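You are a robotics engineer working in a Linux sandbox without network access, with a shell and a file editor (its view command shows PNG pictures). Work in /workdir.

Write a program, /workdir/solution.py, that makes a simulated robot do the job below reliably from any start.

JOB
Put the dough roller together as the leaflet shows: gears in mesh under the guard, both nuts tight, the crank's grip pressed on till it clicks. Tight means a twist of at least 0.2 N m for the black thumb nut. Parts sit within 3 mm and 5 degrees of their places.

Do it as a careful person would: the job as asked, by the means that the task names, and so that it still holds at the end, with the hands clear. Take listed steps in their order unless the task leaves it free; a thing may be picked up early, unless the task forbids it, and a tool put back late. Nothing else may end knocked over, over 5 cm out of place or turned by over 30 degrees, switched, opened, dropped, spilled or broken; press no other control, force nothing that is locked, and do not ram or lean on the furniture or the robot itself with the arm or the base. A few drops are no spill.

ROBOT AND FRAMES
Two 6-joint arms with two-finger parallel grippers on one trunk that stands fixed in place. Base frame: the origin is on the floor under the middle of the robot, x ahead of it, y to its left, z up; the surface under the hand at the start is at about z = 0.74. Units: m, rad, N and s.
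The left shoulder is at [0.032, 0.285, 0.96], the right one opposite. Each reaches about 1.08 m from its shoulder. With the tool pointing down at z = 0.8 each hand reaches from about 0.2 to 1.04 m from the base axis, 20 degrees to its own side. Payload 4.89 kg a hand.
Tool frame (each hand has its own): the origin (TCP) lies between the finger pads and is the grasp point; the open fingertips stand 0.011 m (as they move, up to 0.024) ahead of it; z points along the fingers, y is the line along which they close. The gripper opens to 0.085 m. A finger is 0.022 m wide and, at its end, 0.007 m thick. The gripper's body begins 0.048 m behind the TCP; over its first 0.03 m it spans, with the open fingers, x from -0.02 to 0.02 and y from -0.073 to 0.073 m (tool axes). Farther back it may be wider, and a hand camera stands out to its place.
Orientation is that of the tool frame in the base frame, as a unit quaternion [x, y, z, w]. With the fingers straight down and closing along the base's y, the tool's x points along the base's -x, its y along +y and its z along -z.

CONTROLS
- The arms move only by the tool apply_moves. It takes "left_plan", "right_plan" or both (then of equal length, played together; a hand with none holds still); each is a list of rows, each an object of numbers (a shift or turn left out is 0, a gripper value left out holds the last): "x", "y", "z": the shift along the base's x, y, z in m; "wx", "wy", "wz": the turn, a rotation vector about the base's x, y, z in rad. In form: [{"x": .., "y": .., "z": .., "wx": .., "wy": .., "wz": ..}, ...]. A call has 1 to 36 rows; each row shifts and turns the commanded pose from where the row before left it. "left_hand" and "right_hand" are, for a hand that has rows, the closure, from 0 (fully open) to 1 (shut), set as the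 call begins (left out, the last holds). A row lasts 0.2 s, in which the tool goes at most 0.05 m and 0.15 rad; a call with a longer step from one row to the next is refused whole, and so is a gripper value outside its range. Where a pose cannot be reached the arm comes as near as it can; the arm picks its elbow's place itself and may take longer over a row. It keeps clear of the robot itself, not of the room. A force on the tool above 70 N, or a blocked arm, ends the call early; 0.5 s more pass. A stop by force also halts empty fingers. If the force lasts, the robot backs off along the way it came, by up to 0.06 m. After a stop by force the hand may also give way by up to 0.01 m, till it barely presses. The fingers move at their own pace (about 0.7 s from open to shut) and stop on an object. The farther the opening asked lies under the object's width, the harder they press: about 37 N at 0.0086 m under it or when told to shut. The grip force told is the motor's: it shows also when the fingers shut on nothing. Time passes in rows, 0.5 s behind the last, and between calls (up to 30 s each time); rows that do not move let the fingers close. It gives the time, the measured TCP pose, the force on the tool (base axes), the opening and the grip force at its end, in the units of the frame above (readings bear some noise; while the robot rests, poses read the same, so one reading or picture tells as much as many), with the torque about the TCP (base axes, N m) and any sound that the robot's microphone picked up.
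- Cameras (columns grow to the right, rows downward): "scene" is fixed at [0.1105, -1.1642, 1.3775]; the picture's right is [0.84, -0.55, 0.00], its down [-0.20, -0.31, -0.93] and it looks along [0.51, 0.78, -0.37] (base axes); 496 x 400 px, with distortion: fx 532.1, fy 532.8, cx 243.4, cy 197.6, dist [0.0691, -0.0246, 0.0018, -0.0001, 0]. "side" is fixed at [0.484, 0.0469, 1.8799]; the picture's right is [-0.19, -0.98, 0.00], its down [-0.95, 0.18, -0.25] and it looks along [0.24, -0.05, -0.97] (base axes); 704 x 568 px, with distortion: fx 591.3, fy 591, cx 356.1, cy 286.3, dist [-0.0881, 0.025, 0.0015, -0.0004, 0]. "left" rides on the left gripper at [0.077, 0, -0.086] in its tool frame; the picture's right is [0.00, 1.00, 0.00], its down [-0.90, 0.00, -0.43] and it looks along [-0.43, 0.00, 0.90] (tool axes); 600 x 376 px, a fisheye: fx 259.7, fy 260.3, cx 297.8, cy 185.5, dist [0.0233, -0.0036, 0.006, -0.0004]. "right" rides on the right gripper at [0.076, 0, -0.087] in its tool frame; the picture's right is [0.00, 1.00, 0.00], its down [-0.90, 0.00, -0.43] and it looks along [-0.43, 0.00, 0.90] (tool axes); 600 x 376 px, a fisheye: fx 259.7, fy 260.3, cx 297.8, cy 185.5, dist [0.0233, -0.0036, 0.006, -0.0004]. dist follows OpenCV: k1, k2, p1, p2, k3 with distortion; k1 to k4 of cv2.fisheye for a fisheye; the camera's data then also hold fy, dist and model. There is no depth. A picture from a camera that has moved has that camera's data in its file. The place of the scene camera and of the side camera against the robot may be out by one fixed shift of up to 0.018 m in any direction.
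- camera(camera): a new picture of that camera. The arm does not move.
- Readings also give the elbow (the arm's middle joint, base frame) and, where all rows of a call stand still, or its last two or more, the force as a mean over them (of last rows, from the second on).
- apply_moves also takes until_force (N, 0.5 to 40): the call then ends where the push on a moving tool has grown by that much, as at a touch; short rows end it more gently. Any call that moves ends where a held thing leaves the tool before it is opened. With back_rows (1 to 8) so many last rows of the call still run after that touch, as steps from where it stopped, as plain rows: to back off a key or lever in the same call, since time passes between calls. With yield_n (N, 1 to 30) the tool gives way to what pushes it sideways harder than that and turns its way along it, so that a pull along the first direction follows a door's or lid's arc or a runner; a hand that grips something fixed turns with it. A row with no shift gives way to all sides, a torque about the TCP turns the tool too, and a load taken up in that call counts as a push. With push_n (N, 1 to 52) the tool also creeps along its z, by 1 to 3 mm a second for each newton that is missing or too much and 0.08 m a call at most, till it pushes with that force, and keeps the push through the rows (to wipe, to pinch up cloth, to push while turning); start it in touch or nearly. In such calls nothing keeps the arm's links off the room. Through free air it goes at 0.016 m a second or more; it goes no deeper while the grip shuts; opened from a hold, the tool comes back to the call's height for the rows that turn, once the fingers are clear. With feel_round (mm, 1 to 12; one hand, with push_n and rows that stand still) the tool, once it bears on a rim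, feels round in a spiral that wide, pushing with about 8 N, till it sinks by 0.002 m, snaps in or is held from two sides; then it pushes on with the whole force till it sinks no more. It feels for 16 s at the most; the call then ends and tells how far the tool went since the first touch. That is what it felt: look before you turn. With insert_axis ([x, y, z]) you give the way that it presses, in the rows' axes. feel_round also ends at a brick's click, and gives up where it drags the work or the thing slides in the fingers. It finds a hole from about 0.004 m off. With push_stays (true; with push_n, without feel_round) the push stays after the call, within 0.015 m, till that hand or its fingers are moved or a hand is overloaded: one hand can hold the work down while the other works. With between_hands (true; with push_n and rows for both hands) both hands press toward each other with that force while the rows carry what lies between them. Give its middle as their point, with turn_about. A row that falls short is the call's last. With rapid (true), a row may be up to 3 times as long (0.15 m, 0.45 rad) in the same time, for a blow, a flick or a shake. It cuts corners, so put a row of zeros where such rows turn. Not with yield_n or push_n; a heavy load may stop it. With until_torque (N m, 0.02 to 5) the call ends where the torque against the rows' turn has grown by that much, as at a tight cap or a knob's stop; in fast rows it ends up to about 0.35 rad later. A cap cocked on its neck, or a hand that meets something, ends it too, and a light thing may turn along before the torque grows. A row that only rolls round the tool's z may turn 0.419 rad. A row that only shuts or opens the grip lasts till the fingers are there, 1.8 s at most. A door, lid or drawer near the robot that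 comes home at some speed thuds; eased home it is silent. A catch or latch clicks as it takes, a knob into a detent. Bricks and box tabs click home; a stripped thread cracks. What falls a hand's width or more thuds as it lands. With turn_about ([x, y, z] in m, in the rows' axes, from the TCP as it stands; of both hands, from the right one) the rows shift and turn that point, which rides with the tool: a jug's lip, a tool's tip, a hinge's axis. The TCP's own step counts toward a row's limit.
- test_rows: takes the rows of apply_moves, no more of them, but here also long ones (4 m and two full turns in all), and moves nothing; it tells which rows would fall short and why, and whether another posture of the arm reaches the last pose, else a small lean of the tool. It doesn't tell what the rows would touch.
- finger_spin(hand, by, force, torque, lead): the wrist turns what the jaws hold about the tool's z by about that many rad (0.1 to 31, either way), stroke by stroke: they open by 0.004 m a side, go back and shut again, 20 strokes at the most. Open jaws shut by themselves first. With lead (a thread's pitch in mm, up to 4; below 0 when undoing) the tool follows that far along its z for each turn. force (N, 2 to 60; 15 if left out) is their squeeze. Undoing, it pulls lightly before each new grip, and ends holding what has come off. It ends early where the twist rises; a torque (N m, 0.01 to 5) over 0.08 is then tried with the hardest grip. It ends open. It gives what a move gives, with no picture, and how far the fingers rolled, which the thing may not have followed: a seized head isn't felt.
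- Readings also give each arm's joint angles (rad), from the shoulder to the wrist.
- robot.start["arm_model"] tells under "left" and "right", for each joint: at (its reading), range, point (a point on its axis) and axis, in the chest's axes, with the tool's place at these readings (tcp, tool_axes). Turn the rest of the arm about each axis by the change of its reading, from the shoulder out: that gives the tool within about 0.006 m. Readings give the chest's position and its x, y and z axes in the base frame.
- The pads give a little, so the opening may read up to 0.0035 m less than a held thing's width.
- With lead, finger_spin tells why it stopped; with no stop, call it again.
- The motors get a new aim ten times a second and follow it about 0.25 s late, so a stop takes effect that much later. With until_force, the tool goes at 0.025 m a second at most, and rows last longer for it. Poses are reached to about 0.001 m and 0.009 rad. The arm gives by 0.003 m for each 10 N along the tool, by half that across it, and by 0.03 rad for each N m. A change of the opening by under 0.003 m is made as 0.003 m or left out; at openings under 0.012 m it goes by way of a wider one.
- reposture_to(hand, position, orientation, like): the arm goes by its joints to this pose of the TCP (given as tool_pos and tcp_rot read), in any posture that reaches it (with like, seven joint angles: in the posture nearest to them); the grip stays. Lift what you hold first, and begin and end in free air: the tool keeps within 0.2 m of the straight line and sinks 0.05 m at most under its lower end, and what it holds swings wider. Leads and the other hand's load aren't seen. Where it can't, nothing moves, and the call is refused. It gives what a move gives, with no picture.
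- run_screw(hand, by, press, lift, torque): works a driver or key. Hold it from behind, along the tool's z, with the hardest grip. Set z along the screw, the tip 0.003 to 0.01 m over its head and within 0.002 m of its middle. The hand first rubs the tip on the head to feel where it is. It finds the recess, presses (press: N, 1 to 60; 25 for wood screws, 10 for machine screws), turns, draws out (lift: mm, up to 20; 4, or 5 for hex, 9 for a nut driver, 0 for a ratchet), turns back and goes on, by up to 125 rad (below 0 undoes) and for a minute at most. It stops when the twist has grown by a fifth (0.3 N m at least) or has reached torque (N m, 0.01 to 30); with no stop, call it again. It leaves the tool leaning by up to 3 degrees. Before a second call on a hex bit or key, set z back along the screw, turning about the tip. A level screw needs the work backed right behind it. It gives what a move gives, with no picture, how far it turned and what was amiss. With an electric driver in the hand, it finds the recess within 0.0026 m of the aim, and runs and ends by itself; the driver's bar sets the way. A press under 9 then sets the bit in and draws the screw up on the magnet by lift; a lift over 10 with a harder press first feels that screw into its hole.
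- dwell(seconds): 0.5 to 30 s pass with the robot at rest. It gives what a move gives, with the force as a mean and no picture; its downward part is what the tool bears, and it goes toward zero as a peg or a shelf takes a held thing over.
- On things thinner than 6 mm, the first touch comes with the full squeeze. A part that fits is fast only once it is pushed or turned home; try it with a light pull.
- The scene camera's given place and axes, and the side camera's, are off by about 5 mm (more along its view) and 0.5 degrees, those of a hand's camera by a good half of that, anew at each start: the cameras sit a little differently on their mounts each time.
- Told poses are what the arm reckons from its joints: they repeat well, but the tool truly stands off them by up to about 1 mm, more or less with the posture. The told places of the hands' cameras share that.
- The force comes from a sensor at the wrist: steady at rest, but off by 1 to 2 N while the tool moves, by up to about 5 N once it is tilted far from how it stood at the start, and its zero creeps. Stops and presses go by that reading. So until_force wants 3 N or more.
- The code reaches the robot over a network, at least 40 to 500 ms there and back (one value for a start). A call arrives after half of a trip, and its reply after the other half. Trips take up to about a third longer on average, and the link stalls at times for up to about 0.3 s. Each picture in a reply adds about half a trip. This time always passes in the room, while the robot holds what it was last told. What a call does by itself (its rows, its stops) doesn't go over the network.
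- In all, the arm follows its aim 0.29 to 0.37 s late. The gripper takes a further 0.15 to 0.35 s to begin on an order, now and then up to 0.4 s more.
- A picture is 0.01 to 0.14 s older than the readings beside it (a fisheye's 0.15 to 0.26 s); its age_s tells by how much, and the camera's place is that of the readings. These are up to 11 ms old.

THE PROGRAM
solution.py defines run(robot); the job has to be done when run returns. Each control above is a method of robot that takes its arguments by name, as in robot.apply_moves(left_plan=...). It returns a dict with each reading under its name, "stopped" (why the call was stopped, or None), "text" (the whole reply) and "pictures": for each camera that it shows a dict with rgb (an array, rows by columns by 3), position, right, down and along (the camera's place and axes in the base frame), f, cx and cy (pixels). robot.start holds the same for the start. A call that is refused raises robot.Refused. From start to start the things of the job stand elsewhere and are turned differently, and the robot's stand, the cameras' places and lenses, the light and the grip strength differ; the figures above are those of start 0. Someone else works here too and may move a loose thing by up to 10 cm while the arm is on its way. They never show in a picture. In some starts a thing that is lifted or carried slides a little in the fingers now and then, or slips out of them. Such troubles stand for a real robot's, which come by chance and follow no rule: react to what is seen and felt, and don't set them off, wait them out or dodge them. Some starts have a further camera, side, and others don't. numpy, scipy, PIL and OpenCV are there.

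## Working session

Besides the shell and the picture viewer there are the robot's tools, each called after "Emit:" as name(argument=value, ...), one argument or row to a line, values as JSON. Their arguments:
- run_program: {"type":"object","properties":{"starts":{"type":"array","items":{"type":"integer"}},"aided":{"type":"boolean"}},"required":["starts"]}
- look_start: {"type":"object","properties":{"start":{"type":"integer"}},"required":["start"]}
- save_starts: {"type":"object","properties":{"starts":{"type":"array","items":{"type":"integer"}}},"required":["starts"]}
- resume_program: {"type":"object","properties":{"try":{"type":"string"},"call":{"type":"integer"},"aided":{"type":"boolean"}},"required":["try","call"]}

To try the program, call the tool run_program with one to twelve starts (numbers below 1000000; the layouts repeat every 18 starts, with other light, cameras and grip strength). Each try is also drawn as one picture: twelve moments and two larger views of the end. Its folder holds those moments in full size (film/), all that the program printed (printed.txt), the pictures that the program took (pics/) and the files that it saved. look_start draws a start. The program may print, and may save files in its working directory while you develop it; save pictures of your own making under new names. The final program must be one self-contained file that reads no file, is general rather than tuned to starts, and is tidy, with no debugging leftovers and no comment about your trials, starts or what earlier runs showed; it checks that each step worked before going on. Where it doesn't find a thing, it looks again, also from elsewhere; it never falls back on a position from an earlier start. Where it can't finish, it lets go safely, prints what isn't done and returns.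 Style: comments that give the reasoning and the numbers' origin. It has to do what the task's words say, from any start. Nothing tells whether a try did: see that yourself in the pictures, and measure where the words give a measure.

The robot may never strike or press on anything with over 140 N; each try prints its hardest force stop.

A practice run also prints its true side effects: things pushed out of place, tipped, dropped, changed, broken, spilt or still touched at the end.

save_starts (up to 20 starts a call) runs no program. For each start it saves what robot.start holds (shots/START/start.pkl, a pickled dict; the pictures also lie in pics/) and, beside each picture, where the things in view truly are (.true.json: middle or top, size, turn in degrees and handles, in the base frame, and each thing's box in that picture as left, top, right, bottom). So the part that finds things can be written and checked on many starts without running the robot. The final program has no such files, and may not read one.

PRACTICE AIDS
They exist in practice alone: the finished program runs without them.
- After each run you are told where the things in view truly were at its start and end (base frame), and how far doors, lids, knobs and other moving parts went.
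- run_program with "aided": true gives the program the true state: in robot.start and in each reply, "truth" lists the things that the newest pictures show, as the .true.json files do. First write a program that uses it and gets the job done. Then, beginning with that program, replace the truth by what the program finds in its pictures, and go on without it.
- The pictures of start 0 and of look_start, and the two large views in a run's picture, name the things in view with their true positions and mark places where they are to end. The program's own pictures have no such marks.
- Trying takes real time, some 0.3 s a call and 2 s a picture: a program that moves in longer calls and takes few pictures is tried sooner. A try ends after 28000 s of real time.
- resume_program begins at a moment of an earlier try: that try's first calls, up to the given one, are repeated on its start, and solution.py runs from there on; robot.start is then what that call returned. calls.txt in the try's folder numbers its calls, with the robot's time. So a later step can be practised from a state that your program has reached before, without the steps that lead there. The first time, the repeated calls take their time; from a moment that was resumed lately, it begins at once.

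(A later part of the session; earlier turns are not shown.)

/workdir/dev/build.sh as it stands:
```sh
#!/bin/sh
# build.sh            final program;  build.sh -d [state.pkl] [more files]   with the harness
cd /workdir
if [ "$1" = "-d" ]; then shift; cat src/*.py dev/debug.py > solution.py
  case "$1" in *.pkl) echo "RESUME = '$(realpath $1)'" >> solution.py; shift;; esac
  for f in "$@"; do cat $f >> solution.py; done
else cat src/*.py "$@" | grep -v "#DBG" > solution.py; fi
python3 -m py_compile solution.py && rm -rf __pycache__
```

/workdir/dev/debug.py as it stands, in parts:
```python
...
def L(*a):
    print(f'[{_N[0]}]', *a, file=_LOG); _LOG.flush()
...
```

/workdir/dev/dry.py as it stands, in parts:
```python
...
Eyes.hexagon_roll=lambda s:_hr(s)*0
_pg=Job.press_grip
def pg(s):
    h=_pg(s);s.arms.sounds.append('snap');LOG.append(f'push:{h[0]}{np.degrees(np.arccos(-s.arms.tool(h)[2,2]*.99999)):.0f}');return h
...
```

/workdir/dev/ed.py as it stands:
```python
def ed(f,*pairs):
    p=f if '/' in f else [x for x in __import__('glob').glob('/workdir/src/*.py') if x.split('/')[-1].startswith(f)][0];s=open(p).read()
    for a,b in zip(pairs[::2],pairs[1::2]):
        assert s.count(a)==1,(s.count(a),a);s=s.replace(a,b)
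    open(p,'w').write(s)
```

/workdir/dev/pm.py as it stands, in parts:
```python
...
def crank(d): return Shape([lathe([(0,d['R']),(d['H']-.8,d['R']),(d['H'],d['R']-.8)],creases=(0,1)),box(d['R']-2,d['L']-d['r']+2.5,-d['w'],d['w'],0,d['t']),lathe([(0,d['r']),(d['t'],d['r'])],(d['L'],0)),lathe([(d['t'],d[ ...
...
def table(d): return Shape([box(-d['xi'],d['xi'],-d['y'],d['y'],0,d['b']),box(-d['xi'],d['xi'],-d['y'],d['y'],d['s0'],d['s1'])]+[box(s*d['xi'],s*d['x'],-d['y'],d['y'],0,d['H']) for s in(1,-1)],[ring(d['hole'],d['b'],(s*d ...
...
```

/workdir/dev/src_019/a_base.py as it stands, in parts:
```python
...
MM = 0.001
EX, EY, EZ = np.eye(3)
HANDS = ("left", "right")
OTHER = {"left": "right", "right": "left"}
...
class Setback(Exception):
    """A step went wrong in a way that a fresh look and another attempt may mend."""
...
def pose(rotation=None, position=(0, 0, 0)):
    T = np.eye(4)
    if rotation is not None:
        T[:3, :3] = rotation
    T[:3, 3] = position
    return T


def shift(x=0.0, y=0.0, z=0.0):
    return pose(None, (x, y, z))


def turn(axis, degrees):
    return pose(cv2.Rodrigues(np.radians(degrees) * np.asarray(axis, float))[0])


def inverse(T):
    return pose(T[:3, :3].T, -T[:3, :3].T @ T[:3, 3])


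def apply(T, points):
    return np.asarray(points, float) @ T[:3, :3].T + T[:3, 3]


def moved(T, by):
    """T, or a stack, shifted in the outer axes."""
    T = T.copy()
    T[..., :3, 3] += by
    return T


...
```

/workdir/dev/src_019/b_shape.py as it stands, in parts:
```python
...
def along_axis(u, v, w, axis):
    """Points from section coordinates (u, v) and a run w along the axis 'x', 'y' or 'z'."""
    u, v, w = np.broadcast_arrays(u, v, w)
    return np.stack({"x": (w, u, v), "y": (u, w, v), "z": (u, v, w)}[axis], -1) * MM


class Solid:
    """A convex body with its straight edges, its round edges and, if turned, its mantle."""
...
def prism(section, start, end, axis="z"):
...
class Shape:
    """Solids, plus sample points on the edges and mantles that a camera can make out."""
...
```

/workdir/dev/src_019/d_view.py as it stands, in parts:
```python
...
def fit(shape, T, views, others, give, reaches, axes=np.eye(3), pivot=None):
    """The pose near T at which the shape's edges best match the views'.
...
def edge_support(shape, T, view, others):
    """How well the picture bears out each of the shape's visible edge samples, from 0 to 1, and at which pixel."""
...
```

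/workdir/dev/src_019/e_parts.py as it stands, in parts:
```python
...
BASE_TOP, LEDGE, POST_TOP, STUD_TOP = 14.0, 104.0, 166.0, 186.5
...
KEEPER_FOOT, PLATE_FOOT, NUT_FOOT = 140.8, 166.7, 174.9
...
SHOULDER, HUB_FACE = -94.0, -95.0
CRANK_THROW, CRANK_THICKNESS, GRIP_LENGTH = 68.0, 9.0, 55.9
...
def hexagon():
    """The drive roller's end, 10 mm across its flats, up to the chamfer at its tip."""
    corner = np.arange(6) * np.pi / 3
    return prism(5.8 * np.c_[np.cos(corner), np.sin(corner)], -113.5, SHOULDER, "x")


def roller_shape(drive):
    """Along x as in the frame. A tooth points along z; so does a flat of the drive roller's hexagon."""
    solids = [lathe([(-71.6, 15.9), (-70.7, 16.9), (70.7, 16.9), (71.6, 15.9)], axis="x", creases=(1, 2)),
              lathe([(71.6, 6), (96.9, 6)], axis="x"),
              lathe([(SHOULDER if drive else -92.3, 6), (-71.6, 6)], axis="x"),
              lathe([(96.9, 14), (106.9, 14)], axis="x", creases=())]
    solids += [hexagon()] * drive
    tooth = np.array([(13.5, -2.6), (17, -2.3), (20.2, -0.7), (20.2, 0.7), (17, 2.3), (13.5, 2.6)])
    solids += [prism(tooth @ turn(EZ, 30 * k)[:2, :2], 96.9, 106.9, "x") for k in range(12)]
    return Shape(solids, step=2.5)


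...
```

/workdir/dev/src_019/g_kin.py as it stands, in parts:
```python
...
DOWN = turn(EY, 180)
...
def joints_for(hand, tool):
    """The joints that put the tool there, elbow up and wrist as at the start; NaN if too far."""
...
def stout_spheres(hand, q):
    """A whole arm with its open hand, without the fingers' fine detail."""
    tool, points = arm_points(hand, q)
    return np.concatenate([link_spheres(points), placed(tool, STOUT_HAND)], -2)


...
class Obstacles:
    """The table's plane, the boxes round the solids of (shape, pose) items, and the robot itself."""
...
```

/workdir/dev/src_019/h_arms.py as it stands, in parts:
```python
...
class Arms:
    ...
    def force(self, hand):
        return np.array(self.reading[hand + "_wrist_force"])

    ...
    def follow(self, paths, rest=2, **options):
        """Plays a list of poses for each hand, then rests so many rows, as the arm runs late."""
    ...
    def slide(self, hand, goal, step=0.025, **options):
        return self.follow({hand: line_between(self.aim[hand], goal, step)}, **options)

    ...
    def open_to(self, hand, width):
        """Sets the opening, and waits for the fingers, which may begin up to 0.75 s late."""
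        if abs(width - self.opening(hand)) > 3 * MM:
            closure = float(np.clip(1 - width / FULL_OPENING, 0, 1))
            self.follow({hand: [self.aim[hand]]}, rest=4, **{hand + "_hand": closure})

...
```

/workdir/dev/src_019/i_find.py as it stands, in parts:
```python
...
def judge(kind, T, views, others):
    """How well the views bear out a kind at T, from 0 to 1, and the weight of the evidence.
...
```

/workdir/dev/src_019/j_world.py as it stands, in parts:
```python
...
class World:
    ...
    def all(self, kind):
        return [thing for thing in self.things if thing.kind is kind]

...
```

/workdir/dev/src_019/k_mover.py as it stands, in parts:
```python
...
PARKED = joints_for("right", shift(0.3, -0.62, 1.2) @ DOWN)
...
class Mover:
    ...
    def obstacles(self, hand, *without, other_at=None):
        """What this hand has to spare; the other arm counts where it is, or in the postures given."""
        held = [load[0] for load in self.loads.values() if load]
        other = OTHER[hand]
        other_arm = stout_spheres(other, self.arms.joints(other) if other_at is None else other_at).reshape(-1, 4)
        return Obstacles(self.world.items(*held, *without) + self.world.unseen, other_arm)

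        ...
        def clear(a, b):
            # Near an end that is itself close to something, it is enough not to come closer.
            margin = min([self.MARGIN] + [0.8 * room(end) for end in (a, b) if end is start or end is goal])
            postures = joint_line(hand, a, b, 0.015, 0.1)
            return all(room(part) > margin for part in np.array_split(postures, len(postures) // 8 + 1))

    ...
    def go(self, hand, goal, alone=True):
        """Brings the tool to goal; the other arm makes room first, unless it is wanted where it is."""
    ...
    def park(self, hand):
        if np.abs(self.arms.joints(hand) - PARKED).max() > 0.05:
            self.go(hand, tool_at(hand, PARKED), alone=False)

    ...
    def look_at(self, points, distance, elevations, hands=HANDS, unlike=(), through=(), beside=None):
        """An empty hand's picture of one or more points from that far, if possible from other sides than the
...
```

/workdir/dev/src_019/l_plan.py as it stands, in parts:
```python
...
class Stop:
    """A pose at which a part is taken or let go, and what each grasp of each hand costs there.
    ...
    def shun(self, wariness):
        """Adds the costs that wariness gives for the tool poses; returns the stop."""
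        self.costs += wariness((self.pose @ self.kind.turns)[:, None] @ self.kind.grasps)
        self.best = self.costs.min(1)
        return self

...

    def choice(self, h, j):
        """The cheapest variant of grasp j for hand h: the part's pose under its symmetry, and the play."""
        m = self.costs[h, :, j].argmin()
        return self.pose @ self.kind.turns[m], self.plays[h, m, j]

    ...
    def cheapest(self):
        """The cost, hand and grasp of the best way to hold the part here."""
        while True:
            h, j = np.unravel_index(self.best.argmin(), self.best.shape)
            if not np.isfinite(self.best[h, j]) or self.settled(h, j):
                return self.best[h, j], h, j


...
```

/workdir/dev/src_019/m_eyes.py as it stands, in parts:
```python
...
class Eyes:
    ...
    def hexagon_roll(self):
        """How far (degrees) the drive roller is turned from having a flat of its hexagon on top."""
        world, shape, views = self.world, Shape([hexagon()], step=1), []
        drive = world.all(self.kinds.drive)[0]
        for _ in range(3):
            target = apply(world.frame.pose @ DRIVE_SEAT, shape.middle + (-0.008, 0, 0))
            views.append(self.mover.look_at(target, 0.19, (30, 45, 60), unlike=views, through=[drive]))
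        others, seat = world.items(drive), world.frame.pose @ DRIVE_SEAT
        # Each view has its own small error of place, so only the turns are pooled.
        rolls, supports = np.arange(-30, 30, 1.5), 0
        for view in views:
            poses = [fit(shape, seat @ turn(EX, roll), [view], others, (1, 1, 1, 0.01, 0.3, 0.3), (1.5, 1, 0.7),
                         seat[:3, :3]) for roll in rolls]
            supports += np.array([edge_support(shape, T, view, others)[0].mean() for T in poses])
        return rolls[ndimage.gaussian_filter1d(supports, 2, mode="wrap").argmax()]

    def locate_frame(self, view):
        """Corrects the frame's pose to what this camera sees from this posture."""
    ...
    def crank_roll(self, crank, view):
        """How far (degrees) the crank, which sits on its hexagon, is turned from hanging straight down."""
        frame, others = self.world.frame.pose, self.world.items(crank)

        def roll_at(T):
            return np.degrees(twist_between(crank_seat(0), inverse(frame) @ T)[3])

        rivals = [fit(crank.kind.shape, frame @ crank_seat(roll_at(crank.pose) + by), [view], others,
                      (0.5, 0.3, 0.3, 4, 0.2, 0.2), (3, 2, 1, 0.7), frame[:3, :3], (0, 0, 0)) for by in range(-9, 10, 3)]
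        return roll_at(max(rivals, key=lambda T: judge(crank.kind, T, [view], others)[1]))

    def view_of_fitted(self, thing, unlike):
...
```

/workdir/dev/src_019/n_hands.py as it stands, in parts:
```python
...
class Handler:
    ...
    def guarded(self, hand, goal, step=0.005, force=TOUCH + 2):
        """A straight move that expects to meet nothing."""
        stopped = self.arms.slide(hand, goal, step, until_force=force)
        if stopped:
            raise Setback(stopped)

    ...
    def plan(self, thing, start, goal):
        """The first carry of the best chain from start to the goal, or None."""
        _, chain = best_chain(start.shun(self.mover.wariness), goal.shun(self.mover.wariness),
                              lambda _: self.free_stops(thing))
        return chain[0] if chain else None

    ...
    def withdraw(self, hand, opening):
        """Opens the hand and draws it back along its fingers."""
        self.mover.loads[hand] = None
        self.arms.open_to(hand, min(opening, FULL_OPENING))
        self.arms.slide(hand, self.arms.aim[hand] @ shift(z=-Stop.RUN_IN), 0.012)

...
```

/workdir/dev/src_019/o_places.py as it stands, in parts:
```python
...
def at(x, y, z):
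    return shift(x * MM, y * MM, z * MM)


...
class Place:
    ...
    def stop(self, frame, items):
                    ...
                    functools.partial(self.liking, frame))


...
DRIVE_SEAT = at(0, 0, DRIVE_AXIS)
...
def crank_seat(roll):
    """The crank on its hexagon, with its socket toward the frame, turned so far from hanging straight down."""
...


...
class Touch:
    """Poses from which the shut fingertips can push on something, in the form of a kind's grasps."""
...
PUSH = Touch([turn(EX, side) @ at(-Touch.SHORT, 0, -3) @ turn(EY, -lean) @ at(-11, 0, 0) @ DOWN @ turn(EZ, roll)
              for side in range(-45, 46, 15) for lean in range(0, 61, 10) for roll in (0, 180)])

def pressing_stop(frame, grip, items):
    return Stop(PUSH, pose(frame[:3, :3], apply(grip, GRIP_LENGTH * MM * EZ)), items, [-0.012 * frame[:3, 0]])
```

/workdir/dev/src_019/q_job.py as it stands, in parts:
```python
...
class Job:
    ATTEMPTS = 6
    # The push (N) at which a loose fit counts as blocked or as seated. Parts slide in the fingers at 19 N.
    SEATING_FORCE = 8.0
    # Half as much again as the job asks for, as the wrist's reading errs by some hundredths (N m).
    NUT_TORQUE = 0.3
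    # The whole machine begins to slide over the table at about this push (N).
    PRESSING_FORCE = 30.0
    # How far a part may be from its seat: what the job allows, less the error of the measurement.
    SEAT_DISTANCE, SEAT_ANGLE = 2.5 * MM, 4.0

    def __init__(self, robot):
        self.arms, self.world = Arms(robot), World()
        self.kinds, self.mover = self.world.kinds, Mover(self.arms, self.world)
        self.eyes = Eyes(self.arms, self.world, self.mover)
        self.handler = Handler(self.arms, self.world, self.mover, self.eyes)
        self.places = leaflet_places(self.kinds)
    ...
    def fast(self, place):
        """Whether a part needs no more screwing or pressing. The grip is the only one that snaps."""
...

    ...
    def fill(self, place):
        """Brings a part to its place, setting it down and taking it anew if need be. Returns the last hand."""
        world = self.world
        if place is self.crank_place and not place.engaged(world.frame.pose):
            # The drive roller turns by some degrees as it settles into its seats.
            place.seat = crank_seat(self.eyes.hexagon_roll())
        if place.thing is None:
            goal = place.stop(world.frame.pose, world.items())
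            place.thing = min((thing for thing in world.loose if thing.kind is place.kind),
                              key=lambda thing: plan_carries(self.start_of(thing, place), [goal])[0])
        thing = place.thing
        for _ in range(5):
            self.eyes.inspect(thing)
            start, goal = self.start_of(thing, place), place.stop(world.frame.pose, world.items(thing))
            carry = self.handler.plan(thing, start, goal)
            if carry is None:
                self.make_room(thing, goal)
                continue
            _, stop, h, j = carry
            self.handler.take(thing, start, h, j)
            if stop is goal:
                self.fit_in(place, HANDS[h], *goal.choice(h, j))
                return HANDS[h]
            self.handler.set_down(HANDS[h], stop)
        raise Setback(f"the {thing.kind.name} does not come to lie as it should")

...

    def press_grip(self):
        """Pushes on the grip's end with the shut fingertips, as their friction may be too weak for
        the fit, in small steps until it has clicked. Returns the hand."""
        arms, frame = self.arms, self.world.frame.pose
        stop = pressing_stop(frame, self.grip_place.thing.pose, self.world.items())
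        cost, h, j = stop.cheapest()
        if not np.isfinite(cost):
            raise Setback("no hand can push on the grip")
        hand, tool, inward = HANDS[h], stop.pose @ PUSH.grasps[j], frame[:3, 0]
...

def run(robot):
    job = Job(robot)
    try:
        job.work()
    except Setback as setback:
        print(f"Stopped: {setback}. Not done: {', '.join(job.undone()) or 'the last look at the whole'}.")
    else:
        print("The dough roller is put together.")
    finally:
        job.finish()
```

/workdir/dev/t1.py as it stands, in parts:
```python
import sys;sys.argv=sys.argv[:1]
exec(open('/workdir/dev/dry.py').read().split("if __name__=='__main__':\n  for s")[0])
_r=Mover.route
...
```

View /workdir/dev/m.png

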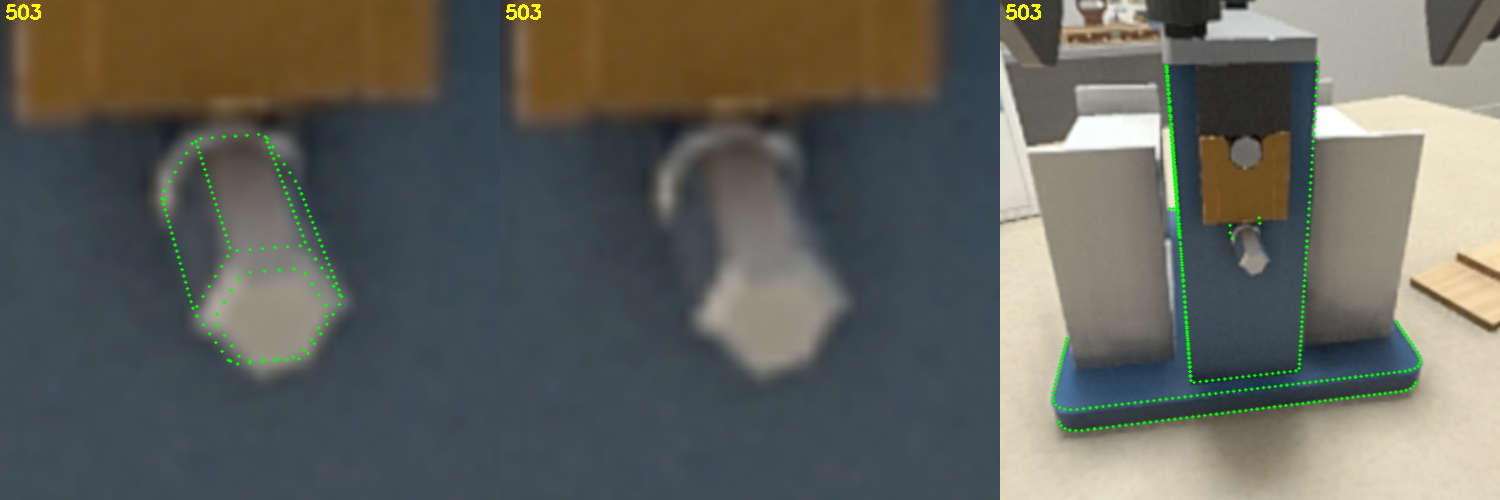

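```bash
cd /workdir && cat > dev/t.py <<'E'
from ed import ed
ed('e_', '''    """The drive roller's end, 10 mm across its flats, up to the chamfer at its tip."""
    corner = np.arange(6) * np.pi / 3
    return prism(5.8 * np.c_[np.cos(corner), np.sin(corner)], -113.5, SHOULDER, "x")
''', '''    """The drive roller's end, 10 mm across its flats, and the chamfer at its tip."""
    corner = np.arange(6) * np.pi / 3
    section = np.c_[np.cos(corner), np.sin(corner)]
    rim, tip = along_axis(*5.8 * section.T, -113.5, "x"), along_axis(*4.5 * section.T, -115, "x")
    return [prism(5.8 * section, -113.5, SHOULDER, "x"), Solid(np.r_[rim, tip], [*zip(tip, np.roll(tip, 1, 0))])]
''', 'solids += [hexagon()] * drive', 'solids += hexagon() * drive')
ed('m_', '''        world, shape, views = self.world, Shape([hexagon()], step=1), []
        drive = world.all(self.kinds.drive)[0]
        for _ in range(3):
            target = apply(world.frame.pose @ DRIVE_SEAT, shape.middle + (-0.008, 0, 0))
            views.append(self.mover.look_at(target, 0.19, (30, 45, 60), unlike=views, through=[drive]))
        others, seat = world.items(drive), world.frame.pose @ DRIVE_SEAT
        # Each view has its own small error of place, so only the turns are pooled.
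        rolls, supports = np.arange(-30, 30, 1.5), 0
        for view in views:
            poses = [fit(shape, seat @ turn(EX, roll), [view], others, (1, 1, 1, 0.01, 0.3, 0.3), (1.5, 1, 0.7),
                         seat[:3, :3]) for roll in rolls]
            supports += np.array([edge_support(shape, T, view, others)[0].mean() for T in poses])
''', '''        world, shape, views = self.world, Shape(hexagon(), step=1), []
        drive, rolls, supports = world.all(self.kinds.drive)[0], np.arange(-30, 30, 1.5), 0
        for distance in (0.19, 0.21, 0.23):
            target = apply(world.frame.pose @ DRIVE_SEAT, shape.middle + (-0.008, 0, 0))
            views.append(self.mover.look_at(target, distance, (30, 45, 60), unlike=views, through=[drive]))
            # Each view has its own small error of place, so only the turns are pooled.
            self.locate_frame(views[-1])
            others, seat = world.items(drive), world.frame.pose @ DRIVE_SEAT
            poses = [fit(shape, seat @ turn(EX, roll), views[-1:], others, (1.5, 1, 1, 0.01, 0.3, 0.3),
                         (2, 1.5, 1, 0.7), seat[:3, :3]) for roll in rolls]
            supports += np.array([edge_support(shape, T, views[-1], others)[0].sum() for T in poses])
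''', '''        rivals = [fit(crank.kind.shape, frame @ crank_seat(roll_at(crank.pose) + by), [view], others,
                      (0.5, 0.3, 0.3, 4, 0.2, 0.2), (3, 2, 1, 0.7), frame[:3, :3], (0, 0, 0)) for by in range(-9, 10, 3)]
        return roll_at(max(rivals, key=lambda T: judge(crank.kind, T, [view], others)[1]))
''', '''        known = roll_at(crank.pose)
        rivals = [fit(crank.kind.shape, frame @ crank_seat(known + by), [view], others,
                      (0.5, 0.3, 0.3, 4, 0.2, 0.2), (3, 2, 1, 0.7), frame[:3, :3], (0, 0, 0)) for by in range(-9, 10, 3)]
        rolls = np.array([roll_at(T) for T in rivals])
        qualities, weights = np.array([judge(crank.kind, T, [view], others) for T in rivals]).T
        L('  crank', round(known, 1), rolls, weights, qualities.max() / crank.kind.clarity)  #DBG
        # A view that hardly shows the crank's arm changes nothing.
        best = (weights - 0.5 * np.abs(rolls - known)).argmax()
        return rolls[best] if qualities[best] > self.LIKELY * crank.kind.clarity and weights[best] > 10 else known
''')
ed('l_', '''    def choice(self, h, j):''', '''    def only(self, hand, other_at=PARKED):
        """Leaves the stop to one hand, while the other arm is in that posture; returns the stop."""
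        self.obstacles[hand] = Obstacles(self.items, stout_spheres(OTHER[hand], other_at))
        self.costs[HANDS.index(OTHER[hand])] = np.inf
        self.best = self.costs.min(1)
        return self

    def choice(self, h, j):''')
ed('o_', '''def pressing_stop(''', '''# On the top plate between the nuts, and on the base's free corners at the gears' end.
HOLD_DOWN = Touch([at(x, y, z + Touch.SHORT + 11 * np.sin(np.radians(lean))) @ turn(EZ, side) @ turn(EY, lean)
                   @ DOWN @ turn(EZ, roll)
                   for x, y, z in ((-30, 0, PLATE_FOOT + 8), (40, 0, PLATE_FOOT + 8), (112, 70, BASE_TOP), (112, -70, BASE_TOP))
                   for lean in (0, 12, 24) for side in range(0, 360 if lean else 1, 45) for roll in range(0, 360, 45)])


def pressing_stop(''')
ed('q_', '''    # The whole machine begins to slide over the table at about this push (N).
    PRESSING_FORCE = 30.0
''', '''    # Push fits take up to 45 N, but the machine slides over the table at about 26 N unless it is held down.
    PRESSING_FORCE, HOLDING_FORCE = 50.0, 30.0
''', '''        world = self.world
        if place is self.crank_place''', '''        world = self.world
        self.arms.sounds.clear()
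        if place is self.crank_place''')
s=open('/workdir/src/q_job.py').read()
a=s.index('    def press_grip(self):');b=s.index('def run(robot)')
s=s[:a]+'''    def pressing_poses(self):
        """The hand that pushes on the grip, its tool pose, and the other hand's on the machine, or None."""
        frame, items, plans = self.world.frame.pose, self.world.items(), []
        for hand in HANDS:
            push = pressing_stop(frame, self.grip_place.thing.pose, items).shun(self.mover.wariness).only(hand)
            cost, _, j = push.cheapest()
            if np.isfinite(cost):
                tool = push.pose @ PUSH.grasps[j]
                hold = Stop(HOLD_DOWN, frame, items).shun(self.mover.wariness).only(OTHER[hand], joints_for(hand, tool))
                effort, _, k = hold.cheapest()
                plans.append((cost + min(effort, 10), hand, tool, frame @ HOLD_DOWN.grasps[k] if effort < 10 else None))
        if not plans:
            raise Setback("no hand can push on the grip")
        return min(plans, key=lambda plan: plan[0])[1:]

    @contextlib.contextmanager
    def holding_down(self, hand, tool):
        """For as long as this lasts, the hand's shut fingertips press the machine to the table."""
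        self.arms.open_to(hand, 0)
        self.mover.go(hand, tool @ shift(z=-Stop.RUN_IN), alone=False)
        try:
            self.handler.guarded(hand, tool)
            self.arms.follow({hand: [tool]}, rest=12, push_n=self.HOLDING_FORCE, push_stays=True)
            yield
        finally:
            self.handler.withdraw(hand, 0)
            self.arms.aim[hand] = self.arms.tool(hand)
            self.mover.park(hand)

    def press_grip(self):
        """Pushes on the grip's end with the shut fingertips, as their friction is too weak for
        the fit, in small steps until it has clicked. Returns the hand."""
        arms, inward = self.arms, self.world.frame.pose[:3, 0]
        hand, tool, hold = self.pressing_poses()
        before = moved(tool, -PUSH_RUN * inward)
        self.mover.park(OTHER[hand])
        arms.open_to(hand, 0)
        self.mover.go(hand, before @ shift(z=-Stop.RUN_IN))
        try:
            self.handler.guarded(hand, before)
            with contextlib.nullcontext() if hold is None else self.holding_down(OTHER[hand], hold):
                idle = arms.force(hand)
                arms.slide(hand, moved(tool, 0.016 * inward), 1.5 * MM, until_force=6)
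                # Each step adds some 2.5 N. Two more follow the click, to take the grip fully home.
                # The tool gives way by 5 mm at most; if it goes farther, the machine slides.
                touch, extra = arms.tool(hand), 2
                for _ in range(30):
                    L('  push', round((idle - arms.force(hand)) @ inward, 1), (arms.tool(hand) - tool)[:3, 3] @ self.world.frame.pose[:3, :3] * 1e3, arms.force(OTHER[hand]), self.fast(self.grip_place))  #DBG
                    extra -= self.fast(self.grip_place)
                    if (extra < 0 or (idle - arms.force(hand)) @ inward > self.PRESSING_FORCE
                            or (arms.tool(hand) - touch)[:3, 3] @ inward > 0.012):
                        break
                    arms.slide(hand, moved(arms.aim[hand], 1.2 * MM * inward))
                arms.slide(hand, before, 0.004)
        finally:
            arms.slide(hand, before, 0.004)
            self.handler.withdraw(hand, 0.05)
        return hand


'''+s[b:]
open('/workdir/src/q_job.py','w').write(s)
ed('o_', '''def pressing_stop(frame, grip, items):
    return Stop(PUSH, pose(frame[:3, :3], apply(grip, GRIP_LENGTH * MM * EZ)), items, [-0.012 * frame[:3, 0]])''',
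'''# The fingertips come to the grip's end along its axis, over this length.
PUSH_RUN = 0.012


def pressing_stop(frame, grip, items):
    return Stop(PUSH, pose(frame[:3, :3], apply(grip, GRIP_LENGTH * MM * EZ)), items, [-PUSH_RUN * frame[:3, 0]])''',
'''

# The fingertips come''', '''
# The fingertips come''')
ed('/workdir/dev/dry.py', '''_pg=Job.press_grip
''', '''_pp=Job.pressing_poses
def pp(s):
    r=_pp(s);LOG.append('NOHOLD' if r[2] is None else f'hold{((inverse(s.world.frame.pose)@r[2])[:3,3]*1e3).round()}{np.degrees(np.arccos(-r[2][2,2]*.99999)):.0f}');return r
Job.pressing_poses=pp
_pg=Job.press_grip
''')
E
(cd dev && python3 t.py); (python3 dev/dry.py 0 3 17 1 2 4 5 6 7 > dev/dry_a.txt 2>&1 & python3 dev/dry.py 8 9 10 11 12 13 14 15 16 > dev/dry_b.txt 2>&1; wait); cat dev/dry_a.txt dev/dry_b.txt | sed 's/rol:.*cra:/.. /'
```

```text
0 296 106 831s cpu17 gri:l4>4 fra:l10 fra:r20 .. l30(s102,26)>60 gri:l4(s76,32)>30 hold[-30.   0. 204.]0 push:l0
3 314 108 852s cpu22 fra:l10 fra:r0 .. r30(s77,26)>60 gri:r4(s87,26)>30 hold[-30.  -0. 204.]0 push:r0
17 299 104 817s cpu18 fra:l10 fra:r20 .. l45(s58,26)>45 gri:l4(s81,26)>30 hold[ 40.  -0. 204.]0 push:r0
1 255 94 703s cpu14 .. l45(s97,26)>45 gri:l11(s88,32)>15 hold[-30.   0. 204.]0 push:l0
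2 299 106 840s cpu20 .. r30(s68,26)>60 gri:l4>4 gri:r11(s90,32)>15 hold[-30.   0. 204.]0 push:r0
4 298 106 843s cpu16 .. r30(s75,26)>60 gri:r11(s91,32)>21 hold[-30.   0. 204.]0 push:r15
5 280 100 764s cpu18 fra:l10 fra:r10 .. l45(s99,26)>45 gri:l4(s69,32)>30 hold[-30.   0. 204.]0 push:l0
6 283 100 792s cpu14 fra:l10 fra:r0 .. l30(s87,26)>60 gri:l11(s91,32)>15 hold[-30.   0. 204.]0 push:l0
7 274 98 775s cpu17 .. l45(s71,26)>45 gri:l4(s88,26)>30 hold[-30.   0. 204.]0 push:l0
8 276 98 781s cpu18 .. l45(s70,26)>45 gri:l4(s66,32)>30 hold[ 45.   0. 206.]12 push:r0
9 275 98 763s cpu16 .. r30(s65,26)>60 gri:l4>4 gri:r11(s87,32)>15 hold[-30.   0. 204.]0 push:r0
10 282 100 767s cpu14 fra:l10 fra:r0 .. l30(s65,26)>60 gri:l11(s87,32)>15 hold[-30.   0. 204.]0 push:l0
11 273 98 773s cpu14 .. l30(s85,26)>60 gri:l11(s90,32)>15 hold[ 40.   0. 204.]0 push:l0
12 316 108 900s cpu17 fra:l20 fra:r20 .. r30(s103,26)>60 gri:l4(s61,26)>30 hold[-30.   0. 204.]0 push:r0
13 297 104 846s cpu18 fra:l10 fra:r0 .. l30(s112,32)>60 gri:l11(s82,32)>15 hold[-30.  -0. 204.]0 push:l0
14 270 98 741s cpu15 .. l30(s66,26)>60 gri:l11(s88,32)>15 hold[-30.   0. 204.]0 push:l0
15 266 98 730s cpu15 .. l30(s67,26)>60 gri:l11(s89,32)>15 hold[-30.   0. 204.]0 push:l0
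16 255 94 700s cpu15 .. l30(s103,26)>60 gri:l18n(s48,26)>33 hold[-30.   0. 204.]0 push:l0
```

```bash
cd /workdir && dev/build.sh -d
```

```text
(no output)
```

Emit:
run_program(
  starts=[22,27,28,29,30,32,33,34],
)

```text
start 22: the program ran to its end; ended at 2044 s after 622 calls; force stops 0; side effects: none; picture: runs/020_start22/film.png
truly, at the start (base frame, m): blue roller frame middle [0.84, 0.218, 0.833], turned 102.0 degrees; long drive roller middle [0.726, 0.489, 0.769], turned 87.0 degrees; short top roller middle [0.797, 0.505, 0.769], turned 90.0 degrees; top plate middle [0.768, -0.046, 0.76], turned -90.0 degrees; red gear guard middle [0.663, -0.003, 0.813], turned 174.0 degrees; bronze bearing block middle [0.58, -0.015, 0.758], turned 148.0 degrees; black keeper block middle [0.57, -0.115, 0.753], turned -114.0 degrees; white dough table middle [0.948, -0.221, 0.798], turned 103.0 degrees; bronze bearing block middle [0.687, 0.114, 0.758], turned 30.0 degrees; black keeper block middle [0.738, -0.274, 0.753], turned -99.0 degrees; white dough table middle [0.591, -0.292, 0.798], turned 102.0 degrees; roller crank middle [0.72, 0.687, 0.76], turned 47.0 degrees; black thumb nut middle [0.646, 0.258, 0.747], turned 51.0 degrees; black thumb nut middle [0.632, 0.415, 0.747], turned 86.0 degrees; walnut crank grip middle [0.565, 0.164, 0.751], turned 167.0 degrees; beech parts board middle [0.761, 0.5, 0.748], turned -69.0 degrees
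truly, at the end (base frame, m): blue roller frame middle [0.84, 0.218, 0.833], turned 102.0 degrees; long drive roller middle [0.844, 0.2, 0.838], turned 12.0 degrees; short top roller middle [0.842, 0.21, 0.874], turned -168.0 degrees; top plate middle [0.844, 0.202, 0.911], turned -78.0 degrees; red gear guard middle [0.821, 0.307, 0.828], turned 102.0 degrees; bronze bearing block middle [0.861, 0.122, 0.863], turned 102.0 degrees; black keeper block middle [0.826, 0.283, 0.894], turned -78.0 degrees; white dough table middle [0.785, 0.189, 0.813], turned 102.0 degrees; bronze bearing block middle [0.826, 0.282, 0.863], turned -78.0 degrees; black keeper block middle [0.861, 0.122, 0.894], turned -77.0 degrees; white dough table middle [0.901, 0.215, 0.813], turned -78.0 degrees; roller crank middle [0.869, 0.091, 0.805], turned -167.0 degrees; black thumb nut middle [0.845, 0.287, 0.922], turned -78.0 degrees; black thumb nut middle [0.841, 0.118, 0.922], turned -11.0 degrees; walnut crank grip middle [0.875, 0.074, 0.77], turned -167.0 degrees
The dough roller is put together.
calls 622 setbacks ['the bronze block is not where it was']

start 27: the program ran to its end; ended at 2063 s after 654 calls; force stops 0; side effects: none; picture: runs/020_start27/film.png
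truly, at the start (base frame, m): blue roller frame middle [0.768, 0.033, 0.833], turned 83.0 degrees; long drive roller middle [0.789, 0.362, 0.769], turned 52.0 degrees; short top roller middle [0.856, 0.334, 0.769], turned 54.0 degrees; top plate middle [0.694, -0.231, 0.76], turned -94.0 degrees; red gear guard middle [0.568, -0.144, 0.813], turned -65.0 degrees; bronze bearing block middle [0.594, -0.005, 0.758], turned 109.0 degrees; black keeper block middle [0.913, -0.442, 0.753], turned -59.0 degrees; white dough table middle [0.794, -0.201, 0.798], turned -90.0 degrees; bronze bearing block middle [0.948, -0.152, 0.758], turned 89.0 degrees; black keeper block middle [0.708, -0.495, 0.753], turned -144.0 degrees; white dough table middle [0.846, -0.356, 0.798], turned 3.0 degrees; roller crank middle [0.611, 0.243, 0.76], turned -91.0 degrees; black thumb nut middle [0.538, 0.214, 0.747], turned -163.0 degrees; black thumb nut middle [0.613, 0.051, 0.747], turned -166.0 degrees; walnut crank grip middle [0.555, 0.42, 0.751], turned -93.0 degrees; beech parts board middle [0.691, -0.276, 0.754], turned -94.0 degrees
truly, at the end (base frame, m): blue roller frame middle [0.768, 0.033, 0.833], turned 83.0 degrees; long drive roller middle [0.765, 0.015, 0.838], turned -7.0 degrees; short top roller middle [0.767, 0.025, 0.874], turned 173.0 degrees; top plate middle [0.767, 0.017, 0.911], turned -97.0 degrees; red gear guard middle [0.779, 0.124, 0.828], turned 83.0 degrees; bronze bearing block middle [0.776, 0.099, 0.863], turned -97.0 degrees; black keeper block middle [0.756, -0.064, 0.894], turned 84.0 degrees; white dough table middle [0.707, 0.025, 0.813], turned -97.0 degrees; bronze bearing block middle [0.756, -0.065, 0.863], turned 83.0 degrees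; black keeper block middle [0.775, 0.099, 0.894], turned 83.0 degrees; white dough table middle [0.826, 0.011, 0.813], turned -97.0 degrees; roller crank middle [0.754, -0.097, 0.805], turned 174.0 degrees; black thumb nut middle [0.736, -0.062, 0.922], turned 35.0 degrees; black thumb nut middle [0.795, 0.096, 0.922], turned 151.0 degrees; walnut crank grip middle [0.754, -0.114, 0.77], turned 174.0 degrees
The dough roller is put together.
calls 654 setbacks ['the bronze block is not where it was']

start 28: the program ran to its end; ended at 1904 s after 541 calls; force stops 0; side effects: none; picture: runs/020_start28/film.png
truly, at the start (base frame, m): blue roller frame middle [0.716, 0.097, 0.833], turned -163.0 degrees; long drive roller middle [0.752, 0.421, 0.769], turned 62.0 degrees; short top roller middle [0.823, 0.405, 0.769], turned 65.0 degrees; top plate middle [0.672, -0.167, 0.76], turned -99.0 degrees; red gear guard middle [0.761, -0.14, 0.813], turned 179.0 degrees; bronze bearing block middle [0.566, -0.187, 0.758], turned 19.0 degrees; black keeper block middle [0.562, -0.119, 0.753], turned -35.0 degrees; white dough table middle [0.874, -0.094, 0.798], turned 8.0 degrees; bronze bearing block middle [0.522, 0.014, 0.758], turned 159.0 degrees; black keeper block middle [0.489, -0.28, 0.753], turned -106.0 degrees; white dough table middle [0.801, -0.332, 0.798], turned -83.0 degrees; roller crank middle [0.528, 0.442, 0.76], turned 153.0 degrees; black thumb nut middle [0.643, 0.278, 0.747], turned 130.0 degrees; black thumb nut middle [0.623, 0.353, 0.747], turned -126.0 degrees; walnut crank grip middle [0.522, 0.235, 0.751], turned -108.0 degrees; beech parts board middle [0.665, -0.212, 0.754], turned -99.0 degrees
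truly, at the end (base frame, m): blue roller frame middle [0.763, 0.09, 0.833], turned -54.0 degrees; long drive roller middle [0.752, 0.105, 0.838], turned 36.0 degrees; short top roller middle [0.759, 0.097, 0.874], turned -144.0 degrees; top plate middle [0.754, 0.104, 0.911], turned 127.0 degrees; red gear guard middle [0.817, 0.017, 0.828], turned -53.0 degrees; bronze bearing block middle [0.705, 0.169, 0.863], turned 126.0 degrees; black keeper block middle [0.802, 0.037, 0.894], turned 126.0 degrees; white dough table middle [0.802, 0.139, 0.813], turned -53.0 degrees; bronze bearing block middle [0.803, 0.037, 0.863], turned 126.0 degrees; black keeper block middle [0.705, 0.169, 0.894], turned -53.0 degrees; white dough table middle [0.705, 0.068, 0.813], turned -53.0 degrees; roller crank middle [0.686, 0.196, 0.805], turned -144.0 degrees; black thumb nut middle [0.786, 0.025, 0.922], turned -78.0 degrees; black thumb nut middle [0.721, 0.181, 0.922], turned -2.0 degrees; walnut crank grip middle [0.677, 0.211, 0.77], turned 83.0 degrees
The dough roller is put together.
calls 541 setbacks []

start 29: the program ran to its end; ended at 1649 s after 622 calls; force stops 0; side effects: none; picture: runs/020_start29/film.png
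truly, at the start (base frame, m): blue roller frame middle [0.792, -0.007, 0.833], turned -94.0 degrees; long drive roller middle [0.843, 0.329, 0.769], turned 51.0 degrees; short top roller middle [0.91, 0.299, 0.769], turned 53.0 degrees; top plate middle [0.755, -0.265, 0.76], turned -90.0 degrees; red gear guard middle [0.734, -0.541, 0.813], turned 91.0 degrees; bronze bearing block middle [0.605, -0.035, 0.758], turned 7.0 degrees; black keeper block middle [0.645, -0.191, 0.753], turned 178.0 degrees; white dough table middle [0.998, -0.205, 0.798], turned 166.0 degrees; bronze bearing block middle [0.592, -0.355, 0.758], turned -121.0 degrees; black keeper block middle [0.692, -0.484, 0.753], turned 169.0 degrees; white dough table middle [0.944, -0.364, 0.798], turned -24.0 degrees; roller crank middle [0.731, 0.2, 0.76], turned -113.0 degrees; black thumb nut middle [0.82, 0.169, 0.747], turned 22.0 degrees; black thumb nut middle [0.574, 0.045, 0.747], turned 171.0 degrees; walnut crank grip middle [0.655, 0.17, 0.751], turned -82.0 degrees; beech parts board middle [0.755, -0.31, 0.754], turned -90.0 degrees
truly, at the end (base frame, m): blue roller frame middle [0.791, -0.007, 0.833], turned -94.0 degrees; long drive roller middle [0.793, 0.012, 0.838], turned 176.0 degrees; short top roller middle [0.792, 0.002, 0.874], turned -4.0 degrees; top plate middle [0.845, 0.012, 0.892], turned -57.0 degrees; red gear guard middle [0.784, -0.097, 0.841], turned -94.0 degrees; bronze bearing block middle [0.798, 0.091, 0.863], turned 86.0 degrees; black keeper block middle [0.787, -0.073, 0.894], turned -94.0 degrees; white dough table middle [0.998, -0.205, 0.798], turned 166.0 degrees; bronze bearing block middle [0.787, -0.073, 0.863], turned -94.0 degrees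; black keeper block middle [0.798, 0.091, 0.894], turned -93.0 degrees; white dough table middle [0.944, -0.364, 0.798], turned -24.0 degrees; roller crank middle [0.731, 0.2, 0.76], turned -113.0 degrees; black thumb nut middle [0.59, -0.059, 0.747], turned 112.0 degrees; black thumb nut middle [0.574, 0.045, 0.747], turned 171.0 degrees; walnut crank grip middle [0.655, 0.17, 0.751], turned -82.0 degrees
Stopped: no hand can bring the top plate to its place. Not done: top plate, thumb nut at the gears' end, thumb nut at the crank's end, dough table, dough table, crank, crank's grip.
calls 622 setbacks ['the bronze block is not where it was', 'the frame is not where it was', 'the frame is not where it was', 'the frame is not where it was', 'the top plate has swung round in the fingers', 'no hand can bring the top plate to its place', 'no hand can bring the top plate to its place']

start 30: the program ran to its end; ended at 1909 s after 481 calls; force stops 0; side effects: none; picture: runs/020_start30/film.png
truly, at the start (base frame, m): blue roller frame middle [0.751, 0.099, 0.833], turned 163.0 degrees; long drive roller middle [0.852, 0.413, 0.769], turned 56.0 degrees; short top roller middle [0.922, 0.39, 0.769], turned 59.0 degrees; top plate middle [0.821, -0.173, 0.76], turned -86.0 degrees; red gear guard middle [0.719, -0.335, 0.751], turned 60.0 degrees; bronze bearing block middle [0.554, 0.169, 0.758], turned 82.0 degrees; black keeper block middle [0.732, -0.156, 0.753], turned 63.0 degrees; white dough table middle [0.957, -0.039, 0.798], turned 105.0 degrees; bronze bearing block middle [0.625, -0.385, 0.758], turned 91.0 degrees; black keeper block middle [0.644, -0.264, 0.753], turned -80.0 degrees; white dough table middle [0.957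, -0.26, 0.798], turned -73.0 degrees; roller crank middle [0.687, 0.41, 0.76], turned 177.0 degrees; black thumb nut middle [0.74, 0.315, 0.747], turned -110.0 degrees; black thumb nut middle [0.578, 0.439, 0.747], turned -66.0 degrees; walnut crank grip middle [0.749, 0.5, 0.751], turned -108.0 degrees; beech parts board middle [0.824, -0.218, 0.754], turned -86.0 degrees
truly, at the end (base frame, m): blue roller frame middle [0.693, 0.051, 0.833], turned 53.0 degrees; long drive roller middle [0.681, 0.035, 0.838], turned 143.0 degrees; short top roller middle [0.688, 0.044, 0.874], turned -37.0 degrees; top plate middle [0.682, 0.039, 0.911], turned 53.0 degrees; red gear guard middle [0.748, 0.124, 0.828], turned 54.0 degrees; bronze bearing block middle [0.635, -0.028, 0.863], turned 53.0 degrees; black keeper block middle [0.732, 0.104, 0.894], turned 54.0 degrees; white dough table middle [0.731, 0.003, 0.813], turned -126.0 degrees; bronze bearing block middle [0.732, 0.104, 0.863], turned 53.0 degrees; black keeper block middle [0.634, -0.028, 0.894], turned 53.0 degrees; white dough table middle [0.635, 0.073, 0.813], turned -127.0 degrees; roller crank middle [0.687, 0.41, 0.76], turned 177.0 degrees; black thumb nut middle [0.619, -0.016, 0.922], turned -137.0 degrees; black thumb nut middle [0.748, 0.092, 0.922], turned -93.0 degrees; walnut crank grip middle [0.747, 0.501, 0.751], turned -176.0 degrees; beech parts board middle [0.823, -0.218, 0.754], turned -86.0 degrees
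Stopped: there is no free way for the arm. Not done: crank, crank's grip.
calls 481 setbacks ['stopped in row 9 (right hand): the held thing left', 'there is no free way for the arm']

start 32: the program ran to its end; ended at 2400 s after 795 calls; force stops 0; side effects: none; picture: runs/020_start32/film.png
truly, at the start (base frame, m): blue roller frame middle [0.763, -0.061, 0.833], turned -85.0 degrees; long drive roller middle [0.819, 0.217, 0.769], turned 68.0 degrees; short top roller middle [0.892, 0.208, 0.769], turned 71.0 degrees; top plate middle [0.774, -0.345, 0.76], turned -87.0 degrees; red gear guard middle [0.648, -0.452, 0.813], turned -155.0 degrees; bronze bearing block middle [1.006, -0.176, 0.758], turned -64.0 degrees; black keeper block middle [0.619, -0.202, 0.753], turned 156.0 degrees; white dough table middle [0.95, -0.283, 0.798], turned -64.0 degrees; bronze bearing block middle [0.584, -0.105, 0.758], turned 173.0 degrees; black keeper block middle [0.558, -0.282, 0.753], turned -119.0 degrees; white dough table middle [0.991, -0.444, 0.798], turned -24.0 degrees; roller crank middle [0.721, 0.134, 0.76], turned -178.0 degrees; black thumb nut middle [0.695, 0.355, 0.747], turned -6.0 degrees; black thumb nut middle [0.831, 0.397, 0.747], turned 64.0 degrees; walnut crank grip middle [0.607, 0.093, 0.751], turned 17.0 degrees; beech parts board middle [0.777, -0.39, 0.754], turned -87.0 degrees
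truly, at the end (base frame, m): blue roller frame middle [0.763, -0.061, 0.833], turned -84.0 degrees; long drive roller middle [0.761, -0.042, 0.838], turned 5.0 degrees; short top roller middle [0.762, -0.054, 0.874], turned -174.0 degrees; top plate middle [0.761, -0.046, 0.911], turned 96.0 degrees; red gear guard middle [0.771, -0.151, 0.828], turned -85.0 degrees; bronze bearing block middle [0.753, 0.037, 0.863], turned -84.0 degrees; black keeper block middle [0.769, -0.127, 0.894], turned -85.0 degrees; white dough table middle [0.701, -0.051, 0.813], turned -85.0 degrees; bronze bearing block middle [0.769, -0.127, 0.863], turned -84.0 degrees; black keeper block middle [0.752, 0.036, 0.894], turned -84.0 degrees; white dough table middle [0.821, -0.038, 0.813], turned 95.0 degrees; roller crank middle [0.752, 0.07, 0.805], turned -175.0 degrees; black thumb nut middle [0.773, 0.039, 0.922], turned 73.0 degrees; black thumb nut middle [0.749, -0.128, 0.922], turned 27.0 degrees; walnut crank grip middle [0.753, 0.087, 0.77], turned -175.0 degrees
The dough roller is put together.
calls 795 setbacks ['the bronze block does not go in', 'stopped in row 7 (right hand): the held thing left']

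start 33: the program ran to its end; ended at 1756 s after 527 calls; force stops 0; side effects: none; picture: runs/020_start33/film.png
truly, at the start (base frame, m): blue roller frame middle [0.782, -0.064, 0.833], turned -89.0 degrees; long drive roller middle [0.838, 0.234, 0.769], turned 54.0 degrees; short top roller middle [0.906, 0.208, 0.769], turned 57.0 degrees; top plate middle [0.763, -0.324, 0.76], turned -92.0 degrees; red gear guard middle [0.613, -0.385, 0.813], turned -103.0 degrees; bronze bearing block middle [0.633, -0.094, 0.758], turned -158.0 degrees; black keeper block middle [0.613, -0.464, 0.753], turned -59.0 degrees; white dough table middle [0.989, -0.25, 0.798], turned 171.0 degrees; bronze bearing block middle [0.637, 0.019, 0.758], turned 37.0 degrees; black keeper block middle [0.686, -0.451, 0.753], turned 164.0 degrees; white dough table middle [0.909, -0.439, 0.798], turned -23.0 degrees; roller crank middle [0.74, 0.19, 0.76], turned -64.0 degrees; black thumb nut middle [0.708, 0.337, 0.747], turned 137.0 degrees; black thumb nut middle [0.584, 0.107, 0.747], turned 151.0 degrees; walnut crank grip middle [0.649, 0.093, 0.751], turned -78.0 degrees; beech parts board middle [0.762, -0.369, 0.754], turned -92.0 degrees
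truly, at the end (base frame, m): blue roller frame middle [0.782, -0.064, 0.833], turned -90.0 degrees; long drive roller middle [0.782, -0.046, 0.838], turned -180.0 degrees; short top roller middle [0.781, -0.056, 0.874], turned 0.0 degrees; top plate middle [0.781, -0.047, 0.911], turned -90.0 degrees; red gear guard middle [0.783, -0.155, 0.828], turned -90.0 degrees; bronze bearing block middle [0.781, 0.034, 0.863], turned -90.0 degrees; black keeper block middle [0.78, 0.034, 0.894], turned -90.0 degrees; white dough table middle [0.722, -0.048, 0.813], turned -89.0 degrees; bronze bearing block middle [0.782, -0.13, 0.863], turned 90.0 degrees; black keeper block middle [0.782, -0.13, 0.894], turned 90.0 degrees; white dough table middle [0.841, -0.047, 0.813], turned 90.0 degrees; roller crank middle [0.778, 0.067, 0.805], turned 1.0 degrees; black thumb nut middle [0.801, 0.034, 0.922], turned -109.0 degrees; black thumb nut middle [0.762, -0.13, 0.922], turned 145.0 degrees; walnut crank grip middle [0.775, 0.084, 0.77], turned -180.0 degrees
The dough roller is put together.
calls 527 setbacks []

start 34: the program ran to its end; ended at 1970 s after 626 calls; force stops 0; side effects: none; picture: runs/020_start34/film.png
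truly, at the start (base frame, m): blue roller frame middle [0.678, -0.07, 0.833], turned -93.0 degrees; long drive roller middle [0.662, 0.298, 0.769], turned 75.0 degrees; short top roller middle [0.734, 0.298, 0.769], turned 78.0 degrees; top plate middle [0.65, -0.353, 0.76], turned -91.0 degrees; red gear guard middle [0.77, -0.425, 0.813], turned -81.0 degrees; bronze bearing block middle [0.922, -0.226, 0.758], turned -51.0 degrees; black keeper block middle [0.514, -0.303, 0.753], turned 2.0 degrees; white dough table middle [0.735, -0.309, 0.798], turned -96.0 degrees; bronze bearing block middle [0.908, -0.479, 0.758], turned -113.0 degrees; black keeper block middle [0.463, -0.191, 0.753], turned -159.0 degrees; white dough table middle [0.532, -0.45, 0.798], turned 131.0 degrees; roller crank middle [0.66, 0.126, 0.76], turned -14.0 degrees; black thumb nut middle [0.557, 0.288, 0.747], turned 59.0 degrees; black thumb nut middle [0.74, 0.136, 0.747], turned -178.0 degrees; walnut crank grip middle [0.524, -0.156, 0.751], turned -124.0 degrees; beech parts board middle [0.649, -0.398, 0.754], turned -91.0 degrees
truly, at the end (base frame, m): blue roller frame middle [0.678, -0.07, 0.833], turned -93.0 degrees; long drive roller middle [0.679, -0.052, 0.838], turned 177.0 degrees; short top roller middle [0.677, -0.062, 0.874], turned -3.0 degrees; top plate middle [0.678, -0.053, 0.911], turned -93.0 degrees; red gear guard middle [0.673, -0.161, 0.828], turned -93.0 degrees; bronze bearing block middle [0.682, 0.028, 0.863], turned 87.0 degrees; black keeper block middle [0.674, -0.136, 0.894], turned 87.0 degrees; white dough table middle [0.619, -0.052, 0.813], turned -93.0 degrees; bronze bearing block middle [0.674, -0.136, 0.863], turned -93.0 degrees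; black keeper block middle [0.682, 0.028, 0.894], turned 87.0 degrees; white dough table middle [0.738, -0.057, 0.813], turned 88.0 degrees; roller crank middle [0.683, 0.06, 0.805], turned -2.0 degrees; black thumb nut middle [0.702, 0.026, 0.922], turned 121.0 degrees; black thumb nut middle [0.654, -0.135, 0.922], turned 43.0 degrees; walnut crank grip middle [0.682, 0.077, 0.77], turned -3.0 degrees
The dough roller is put together.
calls 626 setbacks ['the bronze block does not go in']
```

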